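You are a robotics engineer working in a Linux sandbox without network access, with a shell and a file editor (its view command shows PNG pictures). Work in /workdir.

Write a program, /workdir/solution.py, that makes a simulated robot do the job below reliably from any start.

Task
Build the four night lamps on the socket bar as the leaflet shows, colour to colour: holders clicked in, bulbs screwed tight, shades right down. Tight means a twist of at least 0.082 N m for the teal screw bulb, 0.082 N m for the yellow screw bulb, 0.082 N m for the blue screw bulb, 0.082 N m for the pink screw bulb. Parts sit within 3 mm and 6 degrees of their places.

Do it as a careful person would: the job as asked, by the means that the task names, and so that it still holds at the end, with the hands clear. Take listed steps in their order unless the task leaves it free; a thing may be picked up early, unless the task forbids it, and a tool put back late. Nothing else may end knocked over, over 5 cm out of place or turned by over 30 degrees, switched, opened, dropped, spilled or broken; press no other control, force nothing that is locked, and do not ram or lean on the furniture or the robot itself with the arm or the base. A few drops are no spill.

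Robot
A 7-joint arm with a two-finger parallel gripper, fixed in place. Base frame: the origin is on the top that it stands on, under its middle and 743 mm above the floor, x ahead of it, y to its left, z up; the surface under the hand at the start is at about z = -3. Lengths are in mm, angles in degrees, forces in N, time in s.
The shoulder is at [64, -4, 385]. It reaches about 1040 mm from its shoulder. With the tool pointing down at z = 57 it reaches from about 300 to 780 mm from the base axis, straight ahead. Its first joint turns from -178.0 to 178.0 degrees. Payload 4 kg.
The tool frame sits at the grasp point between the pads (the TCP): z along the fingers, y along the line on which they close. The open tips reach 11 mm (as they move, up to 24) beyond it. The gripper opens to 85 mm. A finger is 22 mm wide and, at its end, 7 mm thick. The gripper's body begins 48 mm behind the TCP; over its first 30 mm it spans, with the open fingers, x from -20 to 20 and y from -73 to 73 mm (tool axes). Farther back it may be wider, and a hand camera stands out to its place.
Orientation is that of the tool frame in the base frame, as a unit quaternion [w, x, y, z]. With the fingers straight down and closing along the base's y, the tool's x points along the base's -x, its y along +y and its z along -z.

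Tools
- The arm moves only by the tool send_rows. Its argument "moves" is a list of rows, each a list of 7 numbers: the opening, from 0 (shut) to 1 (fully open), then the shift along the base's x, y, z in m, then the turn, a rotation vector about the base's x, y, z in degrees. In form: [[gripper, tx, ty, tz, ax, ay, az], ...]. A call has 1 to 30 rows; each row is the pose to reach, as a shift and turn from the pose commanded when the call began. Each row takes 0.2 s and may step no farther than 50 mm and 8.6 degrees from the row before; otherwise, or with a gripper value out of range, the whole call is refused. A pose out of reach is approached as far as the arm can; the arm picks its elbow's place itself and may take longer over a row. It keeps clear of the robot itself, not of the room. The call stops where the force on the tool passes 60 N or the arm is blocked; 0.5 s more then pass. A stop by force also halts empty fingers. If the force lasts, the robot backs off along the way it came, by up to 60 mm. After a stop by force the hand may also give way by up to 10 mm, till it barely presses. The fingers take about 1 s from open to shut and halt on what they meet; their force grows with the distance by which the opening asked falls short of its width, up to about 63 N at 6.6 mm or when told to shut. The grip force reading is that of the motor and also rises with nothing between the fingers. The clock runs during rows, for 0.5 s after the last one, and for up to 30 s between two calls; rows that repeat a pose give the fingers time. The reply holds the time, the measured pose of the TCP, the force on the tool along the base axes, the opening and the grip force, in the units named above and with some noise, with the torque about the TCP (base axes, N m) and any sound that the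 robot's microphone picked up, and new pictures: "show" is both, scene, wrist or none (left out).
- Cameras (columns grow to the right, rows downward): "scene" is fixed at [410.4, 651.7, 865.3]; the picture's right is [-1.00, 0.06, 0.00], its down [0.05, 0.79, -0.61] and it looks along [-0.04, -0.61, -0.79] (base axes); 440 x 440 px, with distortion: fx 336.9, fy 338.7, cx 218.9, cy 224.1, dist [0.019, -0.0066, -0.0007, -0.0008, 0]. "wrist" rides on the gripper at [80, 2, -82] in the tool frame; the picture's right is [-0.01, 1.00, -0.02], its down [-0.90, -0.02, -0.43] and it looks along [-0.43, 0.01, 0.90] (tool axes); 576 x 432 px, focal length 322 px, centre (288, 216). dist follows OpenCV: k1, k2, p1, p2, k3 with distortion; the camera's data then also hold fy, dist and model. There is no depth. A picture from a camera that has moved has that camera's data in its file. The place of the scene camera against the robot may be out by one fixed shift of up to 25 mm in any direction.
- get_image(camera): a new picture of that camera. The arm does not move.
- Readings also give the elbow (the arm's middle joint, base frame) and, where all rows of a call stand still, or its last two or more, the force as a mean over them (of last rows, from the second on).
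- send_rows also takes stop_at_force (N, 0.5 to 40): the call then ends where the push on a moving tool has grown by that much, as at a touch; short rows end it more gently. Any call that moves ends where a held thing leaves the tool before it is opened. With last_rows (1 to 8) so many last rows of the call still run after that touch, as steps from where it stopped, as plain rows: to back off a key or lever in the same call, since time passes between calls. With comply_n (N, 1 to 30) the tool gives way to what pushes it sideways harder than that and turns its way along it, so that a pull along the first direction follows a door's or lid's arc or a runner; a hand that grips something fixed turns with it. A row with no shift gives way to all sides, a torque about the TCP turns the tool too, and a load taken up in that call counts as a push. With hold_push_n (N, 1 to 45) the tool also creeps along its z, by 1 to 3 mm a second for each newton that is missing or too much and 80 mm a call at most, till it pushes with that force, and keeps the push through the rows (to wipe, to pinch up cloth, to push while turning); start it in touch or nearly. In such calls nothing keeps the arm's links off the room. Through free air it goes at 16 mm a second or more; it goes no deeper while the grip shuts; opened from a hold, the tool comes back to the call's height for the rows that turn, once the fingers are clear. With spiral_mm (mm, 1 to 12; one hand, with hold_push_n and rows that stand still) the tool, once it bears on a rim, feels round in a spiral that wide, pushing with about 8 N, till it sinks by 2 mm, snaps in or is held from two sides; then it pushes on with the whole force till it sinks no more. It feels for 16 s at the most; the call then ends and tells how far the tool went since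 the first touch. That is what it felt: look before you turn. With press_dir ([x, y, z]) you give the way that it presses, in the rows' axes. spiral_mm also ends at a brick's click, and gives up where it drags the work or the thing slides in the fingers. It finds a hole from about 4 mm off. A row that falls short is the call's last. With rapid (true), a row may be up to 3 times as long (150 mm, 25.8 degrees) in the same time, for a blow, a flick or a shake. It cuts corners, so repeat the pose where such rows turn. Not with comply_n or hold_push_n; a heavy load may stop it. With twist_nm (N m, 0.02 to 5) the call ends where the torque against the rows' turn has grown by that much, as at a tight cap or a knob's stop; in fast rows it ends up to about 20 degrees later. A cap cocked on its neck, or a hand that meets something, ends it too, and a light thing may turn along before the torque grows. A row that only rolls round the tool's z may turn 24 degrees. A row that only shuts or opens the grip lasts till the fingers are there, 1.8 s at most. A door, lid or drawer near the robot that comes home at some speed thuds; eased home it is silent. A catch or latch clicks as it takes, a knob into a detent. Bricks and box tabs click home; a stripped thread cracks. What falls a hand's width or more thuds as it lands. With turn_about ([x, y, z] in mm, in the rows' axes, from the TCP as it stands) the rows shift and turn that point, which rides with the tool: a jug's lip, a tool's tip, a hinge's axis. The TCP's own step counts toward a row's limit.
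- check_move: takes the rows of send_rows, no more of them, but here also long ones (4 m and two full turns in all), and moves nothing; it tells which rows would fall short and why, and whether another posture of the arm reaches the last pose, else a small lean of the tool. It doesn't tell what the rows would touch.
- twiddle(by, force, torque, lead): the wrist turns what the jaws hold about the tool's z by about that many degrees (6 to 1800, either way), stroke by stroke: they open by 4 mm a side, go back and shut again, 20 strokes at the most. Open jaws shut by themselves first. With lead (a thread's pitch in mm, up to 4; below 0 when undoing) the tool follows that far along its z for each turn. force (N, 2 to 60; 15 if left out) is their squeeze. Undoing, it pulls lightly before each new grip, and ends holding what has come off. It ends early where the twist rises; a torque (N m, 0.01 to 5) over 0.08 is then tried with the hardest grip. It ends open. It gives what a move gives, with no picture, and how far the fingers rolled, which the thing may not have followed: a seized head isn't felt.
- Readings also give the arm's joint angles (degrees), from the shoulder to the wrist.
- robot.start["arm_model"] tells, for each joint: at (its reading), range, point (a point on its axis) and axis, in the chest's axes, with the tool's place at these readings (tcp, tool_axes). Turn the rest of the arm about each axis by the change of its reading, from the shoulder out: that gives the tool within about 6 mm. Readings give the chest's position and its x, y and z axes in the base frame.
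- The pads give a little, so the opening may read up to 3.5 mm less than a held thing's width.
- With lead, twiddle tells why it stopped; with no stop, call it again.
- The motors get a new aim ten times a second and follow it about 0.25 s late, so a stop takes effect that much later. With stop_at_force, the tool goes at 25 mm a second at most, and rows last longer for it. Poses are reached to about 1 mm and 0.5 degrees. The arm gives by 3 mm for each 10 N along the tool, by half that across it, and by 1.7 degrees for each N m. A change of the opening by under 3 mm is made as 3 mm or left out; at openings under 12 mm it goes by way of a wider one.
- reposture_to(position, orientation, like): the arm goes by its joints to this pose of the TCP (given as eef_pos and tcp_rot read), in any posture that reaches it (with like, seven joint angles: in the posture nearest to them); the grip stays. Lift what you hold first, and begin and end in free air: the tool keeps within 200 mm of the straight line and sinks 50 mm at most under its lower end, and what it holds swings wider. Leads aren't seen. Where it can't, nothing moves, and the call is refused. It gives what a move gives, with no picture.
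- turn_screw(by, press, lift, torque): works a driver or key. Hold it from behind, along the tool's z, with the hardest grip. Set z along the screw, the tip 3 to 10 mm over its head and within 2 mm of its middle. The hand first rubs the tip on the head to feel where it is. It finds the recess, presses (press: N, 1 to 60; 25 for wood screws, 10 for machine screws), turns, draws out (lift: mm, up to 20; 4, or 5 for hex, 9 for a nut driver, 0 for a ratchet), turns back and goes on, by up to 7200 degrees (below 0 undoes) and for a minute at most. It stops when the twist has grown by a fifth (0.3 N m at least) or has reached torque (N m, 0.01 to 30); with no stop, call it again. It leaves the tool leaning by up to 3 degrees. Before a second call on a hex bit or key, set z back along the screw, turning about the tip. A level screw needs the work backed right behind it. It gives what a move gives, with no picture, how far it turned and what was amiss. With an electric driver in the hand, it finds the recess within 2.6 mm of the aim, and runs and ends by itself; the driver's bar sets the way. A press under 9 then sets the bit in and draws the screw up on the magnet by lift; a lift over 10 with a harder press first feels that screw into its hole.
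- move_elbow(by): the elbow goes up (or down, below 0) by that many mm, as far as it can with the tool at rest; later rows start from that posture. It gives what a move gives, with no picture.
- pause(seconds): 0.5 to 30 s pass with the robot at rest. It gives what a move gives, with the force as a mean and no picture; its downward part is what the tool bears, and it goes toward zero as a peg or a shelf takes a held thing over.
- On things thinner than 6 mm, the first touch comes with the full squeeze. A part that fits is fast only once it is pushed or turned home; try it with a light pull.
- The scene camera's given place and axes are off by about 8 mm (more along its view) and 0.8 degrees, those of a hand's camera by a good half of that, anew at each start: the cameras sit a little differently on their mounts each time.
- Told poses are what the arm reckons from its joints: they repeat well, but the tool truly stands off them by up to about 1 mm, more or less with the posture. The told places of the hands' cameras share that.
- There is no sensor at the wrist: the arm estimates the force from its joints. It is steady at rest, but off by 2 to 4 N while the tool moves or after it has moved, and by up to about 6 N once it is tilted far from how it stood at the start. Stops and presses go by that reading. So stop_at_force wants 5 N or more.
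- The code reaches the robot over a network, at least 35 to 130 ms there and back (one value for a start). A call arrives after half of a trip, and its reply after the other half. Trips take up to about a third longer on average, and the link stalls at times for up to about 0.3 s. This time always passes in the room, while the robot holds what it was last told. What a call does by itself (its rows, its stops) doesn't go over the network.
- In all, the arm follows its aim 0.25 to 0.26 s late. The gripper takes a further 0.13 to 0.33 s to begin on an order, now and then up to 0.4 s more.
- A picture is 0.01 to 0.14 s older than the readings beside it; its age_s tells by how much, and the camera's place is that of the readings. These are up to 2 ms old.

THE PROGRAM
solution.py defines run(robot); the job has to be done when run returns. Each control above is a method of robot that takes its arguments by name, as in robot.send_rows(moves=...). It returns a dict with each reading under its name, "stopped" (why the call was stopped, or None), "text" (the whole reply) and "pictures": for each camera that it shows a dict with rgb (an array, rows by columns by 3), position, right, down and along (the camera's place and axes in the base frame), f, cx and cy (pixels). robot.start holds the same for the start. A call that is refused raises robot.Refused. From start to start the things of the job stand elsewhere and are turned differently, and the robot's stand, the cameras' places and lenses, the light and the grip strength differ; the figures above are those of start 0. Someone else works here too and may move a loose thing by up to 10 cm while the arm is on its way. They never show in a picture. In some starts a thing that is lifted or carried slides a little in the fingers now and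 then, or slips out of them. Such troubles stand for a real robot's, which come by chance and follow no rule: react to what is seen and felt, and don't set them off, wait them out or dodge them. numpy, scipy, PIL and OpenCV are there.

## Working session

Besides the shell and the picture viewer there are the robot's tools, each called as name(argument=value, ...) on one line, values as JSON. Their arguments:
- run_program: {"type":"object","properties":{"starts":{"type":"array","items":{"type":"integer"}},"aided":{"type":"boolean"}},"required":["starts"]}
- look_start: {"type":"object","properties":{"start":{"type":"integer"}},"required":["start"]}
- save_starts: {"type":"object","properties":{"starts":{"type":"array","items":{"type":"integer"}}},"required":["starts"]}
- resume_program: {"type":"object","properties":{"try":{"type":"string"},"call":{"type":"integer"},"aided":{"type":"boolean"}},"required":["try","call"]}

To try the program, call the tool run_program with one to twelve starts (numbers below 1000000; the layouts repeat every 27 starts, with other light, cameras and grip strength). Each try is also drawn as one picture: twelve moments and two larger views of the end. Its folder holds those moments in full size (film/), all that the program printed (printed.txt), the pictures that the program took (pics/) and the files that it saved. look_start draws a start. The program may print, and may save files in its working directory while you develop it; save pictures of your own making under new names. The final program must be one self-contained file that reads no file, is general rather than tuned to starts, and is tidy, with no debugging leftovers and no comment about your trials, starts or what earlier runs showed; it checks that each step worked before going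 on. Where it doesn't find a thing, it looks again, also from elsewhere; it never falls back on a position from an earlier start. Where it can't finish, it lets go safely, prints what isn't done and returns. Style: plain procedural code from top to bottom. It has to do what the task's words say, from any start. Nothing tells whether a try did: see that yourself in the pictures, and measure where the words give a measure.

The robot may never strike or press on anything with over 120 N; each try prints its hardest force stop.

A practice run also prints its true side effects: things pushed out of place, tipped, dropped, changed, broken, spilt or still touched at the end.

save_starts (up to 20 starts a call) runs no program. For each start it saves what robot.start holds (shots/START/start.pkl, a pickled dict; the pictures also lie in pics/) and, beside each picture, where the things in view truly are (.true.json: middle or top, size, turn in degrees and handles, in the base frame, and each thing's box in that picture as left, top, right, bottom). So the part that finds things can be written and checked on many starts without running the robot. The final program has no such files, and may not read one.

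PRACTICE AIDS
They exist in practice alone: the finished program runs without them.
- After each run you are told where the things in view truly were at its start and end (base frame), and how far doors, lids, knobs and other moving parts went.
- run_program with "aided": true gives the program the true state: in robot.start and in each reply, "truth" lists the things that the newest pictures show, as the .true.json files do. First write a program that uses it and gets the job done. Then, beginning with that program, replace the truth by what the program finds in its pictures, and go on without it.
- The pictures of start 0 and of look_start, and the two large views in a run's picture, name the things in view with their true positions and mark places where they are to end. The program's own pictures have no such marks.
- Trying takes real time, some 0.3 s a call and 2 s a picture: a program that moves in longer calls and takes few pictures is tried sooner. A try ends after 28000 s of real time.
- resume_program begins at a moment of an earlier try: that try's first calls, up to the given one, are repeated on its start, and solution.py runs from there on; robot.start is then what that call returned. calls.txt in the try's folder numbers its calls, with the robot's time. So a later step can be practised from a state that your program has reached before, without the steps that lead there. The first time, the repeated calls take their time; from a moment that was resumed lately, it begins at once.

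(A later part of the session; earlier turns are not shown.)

View /workdir/runs/037_start4001/film.png

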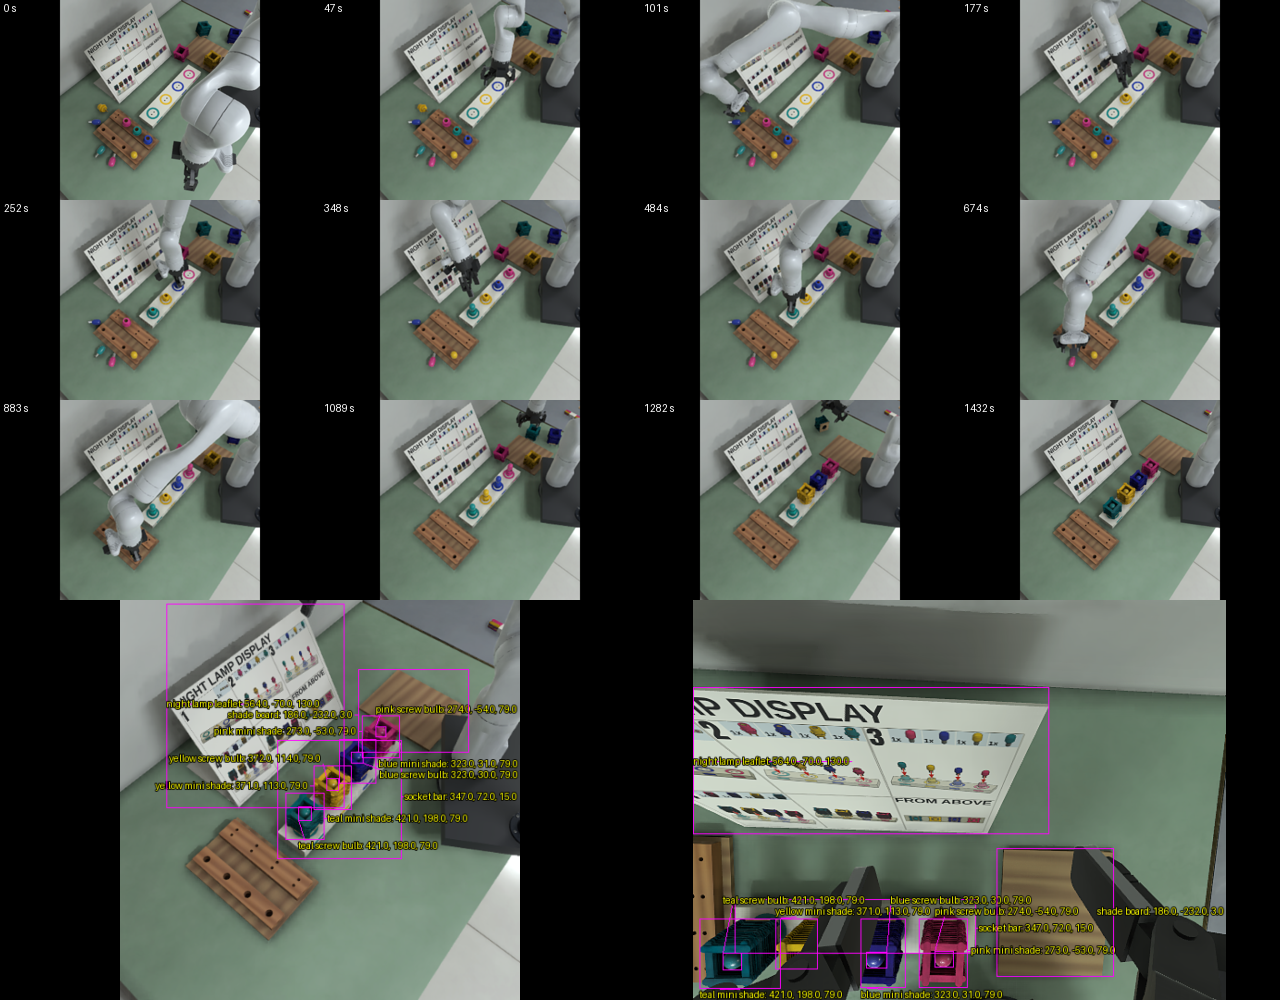

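run_program(starts=[4009,4010,4011,4012,4013,4015,4018,4019,4020,4021,4022,4023])

```text
start 4009: the program ran to its end; ended at 1521 s after 836 calls; force stops 0; side effects: none; picture: runs/038_start4009/film.png
truly, at the start (base frame, mm): socket bar middle [287.0, 90.0, 16.0], turned -102.0 degrees; teal mini shade middle [273.0, -395.0, 32.0], turned -23.0 degrees; yellow mini shade middle [221.0, -172.0, 42.0], turned -103.0 degrees; blue mini shade middle [125.0, -337.0, 37.0], turned 75.0 degrees; teal plug-in holder middle [329.0, 368.0, 37.0], turned -99.0 degrees; teal screw bulb middle [446.0, 516.0, 13.0], turned -133.0 degrees; yellow plug-in holder middle [453.0, 349.0, 37.0], turned 81.0 degrees; yellow screw bulb middle [280.0, 462.0, 38.0], turned 126.0 degrees; blue plug-in holder middle [267.0, 378.0, 37.0], turned -99.0 degrees; blue screw bulb middle [519.0, 507.0, 13.0], turned 71.0 degrees; pink plug-in holder middle [391.0, 358.0, 37.0], turned -99.0 degrees; pink screw bulb middle [323.0, 537.0, 13.0], turned -150.0 degrees; night lamp leaflet middle [556.0, 62.0, 140.0], turned -99.0 degrees; bulb board middle [367.0, 405.0, 14.0], turned -99.0 degrees
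truly, at the end (base frame, mm): socket bar middle [288.0, 90.0, 16.0], turned -102.0 degrees; teal mini shade middle [319.0, 233.0, 80.0], turned -12.0 degrees; yellow mini shade middle [299.0, 138.0, 80.0], turned -103.0 degrees; blue mini shade middle [277.0, 42.0, 80.0], turned 78.0 degrees; pink mini shade middle [256.0, -52.0, 80.0], turned 167.0 degrees; teal screw bulb middle [320.0, 234.0, 80.0], turned -151.0 degrees; yellow screw bulb middle [298.0, 138.0, 80.0], turned 126.0 degrees; blue screw bulb middle [277.0, 43.0, 80.0], turned 56.0 degrees; pink screw bulb middle [256.0, -52.0, 80.0], turned -13.0 degrees; night lamp leaflet middle [556.0, 62.0, 140.0], turned -99.0 degrees
truly, parts that move: brown mailer left inner wall turns from 90 (shut) to 0 (open) degrees: 0 at the start, 0 to 0 on the way, 0 at the end
All four lamps are built.

start 4010: the program ran to its end; ended at 1620 s after 879 calls; force stops 0; side effects: none; picture: runs/038_start4010/film.png
truly, at the start (base frame, mm): socket bar middle [231.0, 184.0, 6.0], turned -90.0 degrees; teal mini shade middle [298.0, -335.0, 22.0], turned -33.0 degrees; yellow mini shade middle [182.0, -104.0, 30.0], turned -100.0 degrees; pink mini shade middle [307.0, -126.0, 30.0], turned 31.0 degrees; teal plug-in holder middle [212.0, 454.0, 26.0], turned -92.0 degrees; teal screw bulb middle [307.0, 564.0, 12.0], turned -67.0 degrees; yellow plug-in holder middle [403.0, 405.0, 10.0], turned -47.0 degrees; yellow screw bulb middle [157.0, 536.0, 26.0], turned -111.0 degrees; blue plug-in holder middle [154.0, 456.0, 26.0], turned -92.0 degrees; blue screw bulb middle [385.0, 567.0, 4.0], turned 123.0 degrees; pink plug-in holder middle [271.0, 452.0, 26.0], turned -92.0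 degrees; pink screw bulb middle [228.0, 607.0, 4.0], turned 24.0 degrees; night lamp leaflet middle [453.0, 164.0, 115.0], turned -91.0 degrees; bulb board middle [243.0, 492.0, 4.0], turned -92.0 degrees
truly, at the end (base frame, mm): socket bar middle [230.0, 185.0, 6.0], turned -90.0 degrees; teal mini shade middle [230.0, 322.0, 66.0], turned 90.0 degrees; yellow mini shade middle [230.0, 230.0, 66.0], turned -90.0 degrees; blue mini shade middle [230.0, 139.0, 66.0], turned -90.0 degrees; pink mini shade middle [231.0, 49.0, 66.0], turned 90.0 degrees; teal screw bulb middle [230.0, 321.0, 66.0], turned -55.0 degrees; yellow screw bulb middle [230.0, 230.0, 66.0], turned 112.0 degrees; blue screw bulb middle [230.0, 139.0, 66.0], turned -69.0 degrees; pink screw bulb middle [231.0, 48.0, 66.0], turned 175.0 degrees; night lamp leaflet middle [453.0, 164.0, 115.0], turned -91.0 degrees
truly, parts that move: brown mailer left inner wall turns from 90 (shut) to 0 (open) degrees: 0 at the start, 0 to 0 on the way, 0 at the end
All four lamps are built.

start 4011: the program ran to its end; ended at 1538 s after 856 calls; force stops 0; side effects: none; picture: runs/038_start4011/film.png
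truly, at the start (base frame, mm): socket bar middle [376.0, -89.0, 9.0], turned -147.0 degrees; teal mini shade middle [-11.0, -313.0, 33.0], turned -152.0 degrees; yellow mini shade middle [93.0, -246.0, 33.0], turned -147.0 degrees; blue mini shade middle [87.0, -438.0, 33.0], turned -6.0 degrees; pink mini shade middle [244.0, -292.0, 24.0], turned -78.0 degrees; teal plug-in holder middle [577.0, 70.0, 29.0], turned -147.0 degrees; teal screw bulb middle [769.0, 84.0, 6.0], turned 160.0 degrees; yellow plug-in holder middle [668.0, -98.0, 13.0], turned -161.0 degrees; yellow screw bulb middle [613.0, 167.0, 29.0], turned 158.0 degrees; blue plug-in holder middle [543.0, 121.0, 29.0], turned -147.0 degrees; blue screw bulb middle [799.0, 8.0, 6.0], turned 4.0 degrees; pink plug-in holder middle [610.0, 19.0, 29.0], turned -147.0 degrees; pink screw bulb middle [671.0, 147.0, 15.0], turned 175.0 degrees; bulb board middle [628.0, 67.0, 6.0], turned -147.0 degrees
truly, at the end (base frame, mm): socket bar middle [379.0, -98.0, 9.0], turned -143.0 degrees; teal mini shade middle [492.0, -11.0, 71.0], turned -142.0 degrees; yellow mini shade middle [416.0, -69.0, 71.0], turned -142.0 degrees; blue mini shade middle [341.0, -126.0, 71.0], turned 38.0 degrees; pink mini shade middle [266.0, -184.0, 71.0], turned -53.0 degrees; teal screw bulb middle [492.0, -11.0, 71.0], turned -44.0 degrees; yellow screw bulb middle [417.0, -69.0, 71.0], turned -161.0 degrees; blue screw bulb middle [342.0, -126.0, 71.0], turned 29.0 degrees; pink screw bulb middle [267.0, -184.0, 71.0], turned 69.0 degrees; night lamp leaflet middle [503.0, -314.0, 129.0], turned -147.0 degrees
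All four lamps are built.

start 4012: the simulator could not run this start; take another

start 4013: the program ran to its end; ended at 1675 s after 874 calls; force stops 0; side effects: none; picture: runs/038_start4013/film.png
truly, at the start (base frame, mm): socket bar middle [327.0, 81.0, 8.0], turned -125.0 degrees; teal mini shade middle [201.0, -373.0, 33.0], turned -90.0 degrees; yellow mini shade middle [141.0, -186.0, 33.0], turned -121.0 degrees; blue mini shade middle [87.0, -292.0, 33.0], turned -47.0 degrees; pink mini shade middle [305.0, -144.0, 24.0], turned -32.0 degrees; teal plug-in holder middle [443.0, 299.0, 28.0], turned -122.0 degrees; teal screw bulb middle [614.0, 391.0, 5.0], turned -80.0 degrees; yellow plug-in holder middle [615.0, 190.0, 12.0], turned -8.0 degrees; yellow screw bulb middle [434.0, 401.0, 29.0], turned 140.0 degrees; blue plug-in holder middle [391.0, 331.0, 28.0], turned -122.0 degrees; blue screw bulb middle [658.0, 361.0, 5.0], turned 140.0 degrees; pink plug-in holder middle [495.0, 268.0, 28.0], turned -122.0 degrees; pink screw bulb middle [525.0, 437.0, 5.0], turned 123.0 degrees; bulb board middle [490.0, 319.0, 5.0], turned -122.0 degrees; night lamp leaflet middle [533.0, -72.0, 131.0], turned -122.0 degrees
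truly, at the end (base frame, mm): socket bar middle [322.0, 87.0, 8.0], turned -129.0 degrees; teal mini shade middle [411.0, 197.0, 70.0], turned -40.0 degrees; yellow mini shade middle [352.0, 124.0, 70.0], turned -130.0 degrees; blue mini shade middle [292.0, 50.0, 70.0], turned -39.0 degrees; pink mini shade middle [233.0, -23.0, 70.0], turned -129.0 degrees; teal screw bulb middle [412.0, 197.0, 70.0], turned 2.0 degrees; yellow screw bulb middle [352.0, 124.0, 70.0], turned -91.0 degrees; blue screw bulb middle [292.0, 50.0, 70.0], turned -169.0 degrees; pink screw bulb middle [233.0, -23.0, 70.0], turned 123.0 degrees; night lamp leaflet middle [533.0, -72.0, 131.0], turned -122.0 degrees; bulb board middle [490.0, 319.0, 5.0], turned -122.0 degrees
yellow holder: the fingers did not close on it squarely
blue bulb: it has moved
All four lamps are built.

start 4015: the program ran to its end; ended at 1528 s after 870 calls; force stops 0; side effects: none; picture: runs/038_start4015/film.png
truly, at the start (base frame, mm): socket bar middle [366.0, -20.0, 12.0], turned -133.0 degrees; teal mini shade middle [136.0, -407.0, 38.0], turned 60.0 degrees; yellow mini shade middle [157.0, -242.0, 38.0], turned -135.0 degrees; blue mini shade middle [81.0, -327.0, 38.0], turned 146.0 degrees; pink mini shade middle [290.0, -344.0, 38.0], turned -66.0 degrees; teal plug-in holder middle [544.0, 176.0, 34.0], turned -133.0 degrees; teal screw bulb middle [681.0, 272.0, 8.0], turned 70.0 degrees; yellow plug-in holder middle [580.0, -2.0, 16.0], turned -136.0 degrees; yellow screw bulb middle [557.0, 288.0, 34.0], turned -82.0 degrees; blue plug-in holder middle [462.0, 289.0, 16.0], turned 0.0 degrees; blue screw bulb middle [730.0, 247.0, 9.0], turned -112.0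 degrees; pink plug-in holder middle [593.0, 130.0, 34.0], turned -133.0 degrees; pink screw bulb middle [606.0, 242.0, 34.0], turned 32.0 degrees; night lamp leaflet middle [564.0, -205.0, 132.0], turned -133.0 degrees; bulb board middle [599.0, 186.0, 9.0], turned -133.0 degrees
truly, at the end (base frame, mm): socket bar middle [367.0, -20.0, 12.0], turned -133.0 degrees; teal mini shade middle [473.0, 94.0, 80.0], turned 47.0 degrees; yellow mini shade middle [402.0, 18.0, 80.0], turned -133.0 degrees; blue mini shade middle [331.0, -58.0, 80.0], turned 137.0 degrees; pink mini shade middle [261.0, -134.0, 80.0], turned -43.0 degrees; teal screw bulb middle [473.0, 94.0, 80.0], turned 129.0 degrees; blue screw bulb middle [332.0, -58.0, 80.0], turned -32.0 degrees; pink screw bulb middle [262.0, -134.0, 80.0], turned 129.0 degrees; night lamp leaflet middle [564.0, -205.0, 132.0], turned -133.0 degrees; shade board middle [165.0, -320.0, -1.0], turned -131.0 degrees
yellow holder: no free way for the arm
All four lamps are built.

start 4018: the program ran to its end; ended at 1594 s after 934 calls; force stops 0; side effects: none; picture: runs/038_start4018/film.png
truly, at the start (base frame, mm): socket bar middle [246.0, 164.0, 9.0], turned -87.0 degrees; teal mini shade middle [504.0, -291.0, 27.0], turned 109.0 degrees; yellow mini shade middle [271.0, -130.0, 35.0], turned -99.0 degrees; blue mini shade middle [144.0, -248.0, 27.0], turned -29.0 degrees; pink mini shade middle [364.0, -142.0, 35.0], turned 92.0 degrees; teal plug-in holder middle [217.0, 435.0, 31.0], turned -84.0 degrees; teal screw bulb middle [246.0, 641.0, 6.0], turned -83.0 degrees; yellow plug-in holder middle [430.0, 460.0, 13.0], turned 154.0 degrees; yellow screw bulb middle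 [141.0, 518.0, 32.0], turned -170.0 degrees; blue plug-in holder middle [150.0, 428.0, 31.0], turned -84.0 degrees; pink plug-in holder middle [284.0, 442.0, 31.0], turned -84.0 degrees; pink screw bulb middle [202.0, 609.0, 6.0], turned 100.0 degrees; night lamp leaflet middle [523.0, 180.0, 118.0], turned -91.0 degrees; bulb board middle [246.0, 484.0, 7.0], turned -84.0 degrees
truly, at the end (base frame, mm): socket bar middle [247.0, 164.0, 9.0], turned -87.0 degrees; teal mini shade middle [240.0, 320.0, 77.0], turned 93.0 degrees; yellow mini shade middle [244.0, 216.0, 77.0], turned -87.0 degrees; blue mini shade middle [250.0, 112.0, 77.0], turned 3.0 degrees; pink mini shade middle [254.0, 8.0, 77.0], turned 93.0 degrees; teal screw bulb middle [239.0, 320.0, 78.0], turned 121.0 degrees; yellow screw bulb middle [244.0, 216.0, 78.0], turned 88.0 degrees; blue screw bulb middle [249.0, 112.0, 78.0], turned -79.0 degrees; pink screw bulb middle [254.0, 8.0, 78.0], turned -51.0 degrees; night lamp leaflet middle [523.0, 180.0, 118.0], turned -91.0 degrees
All four lamps are built.

start 4019: the program ran to its end; ended at 1438 s after 816 calls; force stops 0; side effects: none; picture: runs/038_start4019/film.png
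truly, at the start (base frame, mm): socket bar middle [331.0, 62.0, 8.0], turned -140.0 degrees; teal mini shade middle [172.0, -345.0, 33.0], turned -81.0 degrees; yellow mini shade middle [160.0, -171.0, 33.0], turned -131.0 degrees; blue mini shade middle [102.0, -260.0, 33.0], turned 45.0 degrees; pink mini shade middle [275.0, -277.0, 33.0], turned -112.0 degrees; teal plug-in holder middle [485.0, 291.0, 28.0], turned -126.0 degrees; teal screw bulb middle [614.0, 376.0, 5.0], turned 141.0 degrees; yellow plug-in holder middle [659.0, 166.0, 12.0], turned 43.0 degrees; yellow screw bulb middle [484.0, 396.0, 29.0], turned -107.0 degrees; blue plug-in holder middle [435.0, 327.0, 28.0], turned -126.0 degrees; blue screw bulb middle [718.0, 284.0, 5.0], turned 105.0 degrees; pink plug-in holder middle [536.0, 254.0, 28.0], turned -126.0 degrees; pink screw bulb middle [608.0, 447.0, 4.0], turned -125.0 degrees; night lamp leaflet middle [555.0, -90.0, 127.0], turned -127.0 degrees; bulb board middle [535.0, 307.0, 5.0], turned -126.0 degrees
truly, at the end (base frame, mm): socket bar middle [333.0, 62.0, 8.0], turned -140.0 degrees; teal mini shade middle [444.0, 155.0, 71.0], turned -51.0 degrees; yellow mini shade middle [370.0, 93.0, 71.0], turned -141.0 degrees; blue mini shade middle [296.0, 31.0, 71.0], turned 39.0 degrees; pink mini shade middle [221.0, -30.0, 71.0], turned -51.0 degrees; teal screw bulb middle [445.0, 155.0, 71.0], turned 99.0 degrees; yellow screw bulb middle [370.0, 93.0, 71.0], turned -50.0 degrees; blue screw bulb middle [296.0, 32.0, 71.0], turned 144.0 degrees; pink screw bulb middle [222.0, -30.0, 71.0], turned -155.0 degrees; night lamp leaflet middle [555.0, -90.0, 127.0], turned -127.0 degrees; bulb board middle [535.0, 307.0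, 5.0], turned -126.0 degrees
All four lamps are built.

start 4020: the program ran to its end; ended at 1369 s after 742 calls; force stops 0; side effects: none; picture: runs/038_start4020/film.png
truly, at the start (base frame, mm): socket bar middle [263.0, 246.0, 8.0], turned -97.0 degrees; teal mini shade middle [316.0, -167.0, 34.0], turned -108.0 degrees; yellow mini shade middle [186.0, -28.0, 34.0], turned -103.0 degrees; blue mini shade middle [276.0, -294.0, 25.0], turned -11.0 degrees; pink mini shade middle [300.0, -32.0, 34.0], turned 86.0 degrees; teal plug-in holder middle [300.0, 506.0, 29.0], turned -99.0 degrees; teal screw bulb middle [377.0, 581.0, 30.0], turned -163.0 degrees; yellow plug-in holder middle [500.0, 458.0, 13.0], turned -107.0 degrees; yellow screw bulb middle [251.0, 601.0, 30.0], turned 174.0 degrees; blue plug-in holder middle [238.0, 516.0, 29.0], turned -99.0 degrees; blue screw bulb middle [497.0, 545.0, 5.0], turned -85.0 degrees; pink plug-in holder middle [363.0, 496.0, 29.0], turned -99.0 degrees; pink screw bulb middle [333.0, 651.0, 5.0], turned 53.0 degrees; night lamp leaflet middle [531.0, 182.0, 130.0], turned -98.0 degrees
truly, at the end (base frame, mm): socket bar middle [263.0, 247.0, 8.0], turned -97.0 degrees; teal mini shade middle [281.0, 394.0, 73.0], turned -97.0 degrees; yellow mini shade middle [269.0, 296.0, 73.0], turned -97.0 degrees; blue mini shade middle [258.0, 198.0, 73.0], turned -7.0 degrees; pink mini shade middle [246.0, 101.0, 73.0], turned 83.0 degrees; teal screw bulb middle [281.0, 394.0, 73.0], turned -46.0 degrees; yellow screw bulb middle [269.0, 296.0, 73.0], turned -68.0 degrees; blue screw bulb middle [257.0, 198.0, 73.0], turned 113.0 degrees; pink screw bulb middle [245.0, 100.0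, 73.0], turned 133.0 degrees; night lamp leaflet middle [531.0, 182.0, 130.0], turned -98.0 degrees; bulb board middle [339.0, 543.0, 6.0], turned -99.0 degrees
truly, parts that move: brown mailer left inner wall turns from 90 (shut) to 0 (open) degrees: 0 at the start, 0 to 0 on the way, 0 at the end
blue bulb: it has moved
All four lamps are built.

start 4021: the program ran to its end; ended at 1766 s after 927 calls; force stops 0; side effects: none; picture: runs/038_start4021/film.png
truly, at the start (base frame, mm): socket bar middle [172.0, 271.0, 9.0], turned -86.0 degrees; teal mini shade middle [330.0, -12.0, 35.0], turned 109.0 degrees; blue mini shade middle [167.0, -239.0, 28.0], turned -168.0 degrees; teal plug-in holder middle [110.0, 530.0, 30.0], turned -81.0 degrees; teal screw bulb middle [141.0, 748.0, 5.0], turned -93.0 degrees; yellow plug-in holder middle [320.0, 559.0, 13.0], turned -7.0 degrees; yellow screw bulb middle [32.0, 607.0, 31.0], turned -113.0 degrees; blue plug-in holder middle [46.0, 519.0, 30.0], turned -81.0 degrees; blue screw bulb middle [275.0, 665.0, 7.0], turned 116.0 degrees; pink plug-in holder middle [175.0, 540.0, 30.0], turned -81.0 degrees; pink screw bulb middle [65.0, 684.0, 6.0], turned -114.0 degrees; bulb board middle [135.0, 578.0, 6.0], turned -81.0 degrees; night lamp leaflet middle [428.0, 307.0, 129.0], turned -79.0 degrees
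truly, at the end (base frame, mm): socket bar middle [173.0, 272.0, 9.0], turned -86.0 degrees; teal mini shade middle [163.0, 424.0, 75.0], turned 94.0 degrees; yellow mini shade middle [169.0, 322.0, 75.0], turned -85.0 degrees; blue mini shade middle [177.0, 221.0, 75.0], turned -174.0 degrees; pink mini shade middle [183.0, 121.0, 75.0], turned 94.0 degrees; teal screw bulb middle [162.0, 424.0, 75.0], turned -81.0 degrees; yellow screw bulb middle [169.0, 323.0, 75.0], turned -168.0 degrees; blue screw bulb middle [176.0, 222.0, 75.0], turned 19.0 degrees; pink screw bulb middle [183.0, 121.0, 75.0], turned 166.0 degrees; night lamp leaflet middle [428.0, 307.0, 129.0], turned -79.0 degrees
truly, parts that move: brown mailer left inner wall turns from 90 (shut) to 0 (open) degrees: 0 at the start, 0 to 0 on the way, 0 at the end; brown mailer left wall top turns from 90 (shut) to 0 (open) degrees: 0 at the start, 0 to 0 on the way, 0 at the end
All four lamps are built.

start 4022: the program ran to its end; ended at 1434 s after 744 calls; force stops 0; side effects: none; picture: runs/038_start4022/film.png
truly, at the start (base frame, mm): socket bar middle [394.0, -20.0, 5.0], turned -136.0 degrees; teal mini shade middle [116.0, -437.0, 25.0], turned -116.0 degrees; yellow mini shade middle [137.0, -220.0, 29.0], turned -139.0 degrees; blue mini shade middle [60.0, -333.0, 29.0], turned -77.0 degrees; pink mini shade middle [198.0, -305.0, 29.0], turned 160.0 degrees; teal plug-in holder middle [575.0, 206.0, 18.0], turned -175.0 degrees; teal screw bulb middle [712.0, 226.0, 3.0], turned 146.0 degrees; yellow plug-in holder middle [603.0, 42.0, 9.0], turned 85.0 degrees; yellow screw bulb middle [573.0, 258.0, 25.0], turned -48.0 degrees; blue plug-in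 holder middle [518.0, 203.0, 24.0], turned -135.0 degrees; blue screw bulb middle [768.0, 101.0, 3.0], turned 12.0 degrees; pink plug-in holder middle [599.0, 122.0, 24.0], turned -135.0 degrees; pink screw bulb middle [634.0, 310.0, 3.0], turned 90.0 degrees; bulb board middle [607.0, 170.0, 3.0], turned -135.0 degrees
truly, at the end (base frame, mm): socket bar middle [394.0, -19.0, 5.0], turned -136.0 degrees; teal mini shade middle [490.0, 74.0, 64.0], turned -136.0 degrees; yellow mini shade middle [425.0, 12.0, 64.0], turned -136.0 degrees; blue mini shade middle [363.0, -50.0, 64.0], turned -45.0 degrees; pink mini shade middle [298.0, -113.0, 64.0], turned 134.0 degrees; teal screw bulb middle [489.0, 74.0, 64.0], turned -159.0 degrees; yellow screw bulb middle [426.0, 12.0, 64.0], turned -19.0 degrees; blue screw bulb middle [362.0, -50.0, 64.0], turned 41.0 degrees; pink screw bulb middle [298.0, -112.0, 64.0], turned -65.0 degrees; night lamp leaflet middle [553.0, -228.0, 117.0], turned -135.0 degrees; shade board middle [144.0, -296.0, -5.0], turned -135.0 degrees
All four lamps are built.

start 4023: the program ran to its end; ended at 1513 s after 874 calls; force stops 0; side effects: none; picture: runs/038_start4023/film.png
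truly, at the start (base frame, mm): socket bar middle [388.0, -26.0, 13.0], turned -142.0 degrees; teal mini shade middle [97.0, -410.0, 34.0], turned 43.0 degrees; yellow mini shade middle [139.0, -178.0, 37.0], turned -146.0 degrees; blue mini shade middle [-3.0, -365.0, 28.0], turned 128.0 degrees; pink mini shade middle [242.0, -263.0, 37.0], turned 138.0 degrees; teal plug-in holder middle [586.0, 140.0, 33.0], turned -142.0 degrees; teal screw bulb middle [760.0, 131.0, 11.0], turned 75.0 degrees; yellow plug-in holder middle [661.0, 45.0, 33.0], turned 38.0 degrees; yellow screw bulb middle [614.0, 239.0, 33.0], turned -166.0 degrees; blue plug-in holder middle [549.0, 188.0, 33.0], turned -142.0 degrees; blue screw bulb middle [793.0, 31.0, 10.0], turned -163.0 degrees; pink plug-in holder middle [624.0, 92.0, 33.0], turned -142.0 degrees; pink screw bulb middle [685.0, 252.0, 10.0], turned -30.0 degrees; bulb board middle [637.0, 142.0, 10.0], turned -142.0 degrees; night lamp leaflet middle [535.0, -228.0, 126.0], turned -141.0 degrees
truly, at the end (base frame, mm): socket bar middle [389.0, -27.0, 13.0], turned -142.0 degrees; teal mini shade middle [499.0, 61.0, 74.0], turned 39.0 degrees; yellow mini shade middle [426.0, 2.0, 74.0], turned -142.0 degrees; blue mini shade middle [352.0, -56.0, 74.0], turned 128.0 degrees; pink mini shade middle [279.0, -115.0, 74.0], turned 128.0 degrees; teal screw bulb middle [500.0, 61.0, 74.0], turned 155.0 degrees; yellow screw bulb middle [426.0, 3.0, 74.0], turned -147.0 degrees; blue screw bulb middle [353.0, -56.0, 74.0], turned 61.0 degrees; pink screw bulb middle [278.0, -114.0, 74.0], turned 12.0 degrees; night lamp leaflet middle [535.0, -228.0, 126.0], turned -141.0 degrees; bulb board middle [638.0, 142.0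, 10.0], turned -142.0 degrees
truly, parts that move: brown mailer left inner wall turns from 90 (shut) to 0 (open) degrees: 0 at the start, 0 to 0 on the way, 0 at the end
yellow holder: it slipped out of the fingers
All four lamps are built.
```

```bash
cd /workdir && cmp solution.py dev/final_037.py && echo same; grep -n "^import\|^from" solution.py; grep -n -i "open(\|pickle\|imread\|imwrite\|truth\|#DEV\|LOG(\|start [0-9]\|earlier run\|debug" solution.py; head -22 solution.py; grep -n "print(" solution.py; grep -h . runs/03[78]_*/printed.txt | sed 's/^[a-z]* [a-z]*: //' | sort | uniq -c
```

```text
same
6:import contextlib
7:import itertools
9:import cv2
10:import numpy as np
11:from numpy.lib.stride_tricks import sliding_window_view
12:from scipy.spatial.transform import Rotation
435:    ratios = np.log(np.linalg.norm(offsets, axis=-1) * spreads / np.maximum(sizes[..., None], 1) + 1e-9) / 0.5
505:        steps = [np.linalg.norm(np.log((stripes[i] + 0.05) / (stripes[i + 1] + 0.05)) @ (np.eye(3) - 0.25), axis=-1)
"""Builds the four night lamps on the socket bar: holders, then bulbs, then shades.

Lengths are in mm and angles in degrees. A pose is a 4 x 4 matrix in the base frame.
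All that is known about the robot and the table lives in one dict, called w.
"""
import contextlib
import itertools

import cv2
import numpy as np
from numpy.lib.stride_tricks import sliding_window_view
from scipy.spatial.transform import Rotation

COLOURS = ("teal", "yellow", "blue", "pink")
KINDS = ("holder", "bulb", "shade")
TIGHT = 0.082
UP = np.array([0.0, 0.0, 1.0])

# The labels that a pixel can get, their ranges of hue and saturation and their least brightness; gloss pales yellow.
TEAL, YELLOW, BLUE, PINK, WOOD, WHITE, TABLE, OTHER, HIDDEN = range(9)
HUES = ((TABLE, 95, 190, 0.075, 0.28, 0), (WOOD, 5, 48, 0.2, 1, 0), (TEAL, 164, 208, 0.38, 1, 0),
        (YELLOW, 36, 62, 0.54, 1, 0), (YELLOW, 40, 62, 0.34, 1, 0.4), (BLUE, 214, 262, 0.38, 1, 0),
1301:    print("%s: it is nowhere to be seen" % name(thing))
1835:                    print("%s: there is no way to grip it just now" % name(thing))
1842:            print("%s: %s" % (name(thing), setback))
1865:            print("looking round: %s" % setback)
1876:            print("standing back: %s" % setback)
1882:        print("Not done: the socket bar and its parts were not found, so no lamp is built.")
1895:    print("Not done: " + ", ".join(undone) if undone else "All four lamps are built.")
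     23 All four lamps are built.
      5 it has moved
      3 it slipped out of the fingers
      2 no free way for the arm
      1 the arm did not get there (stopped in row 12: the held thing left the tool)
      1 the fingers did not close on it squarely
      2 there is no way to grip it just now
```

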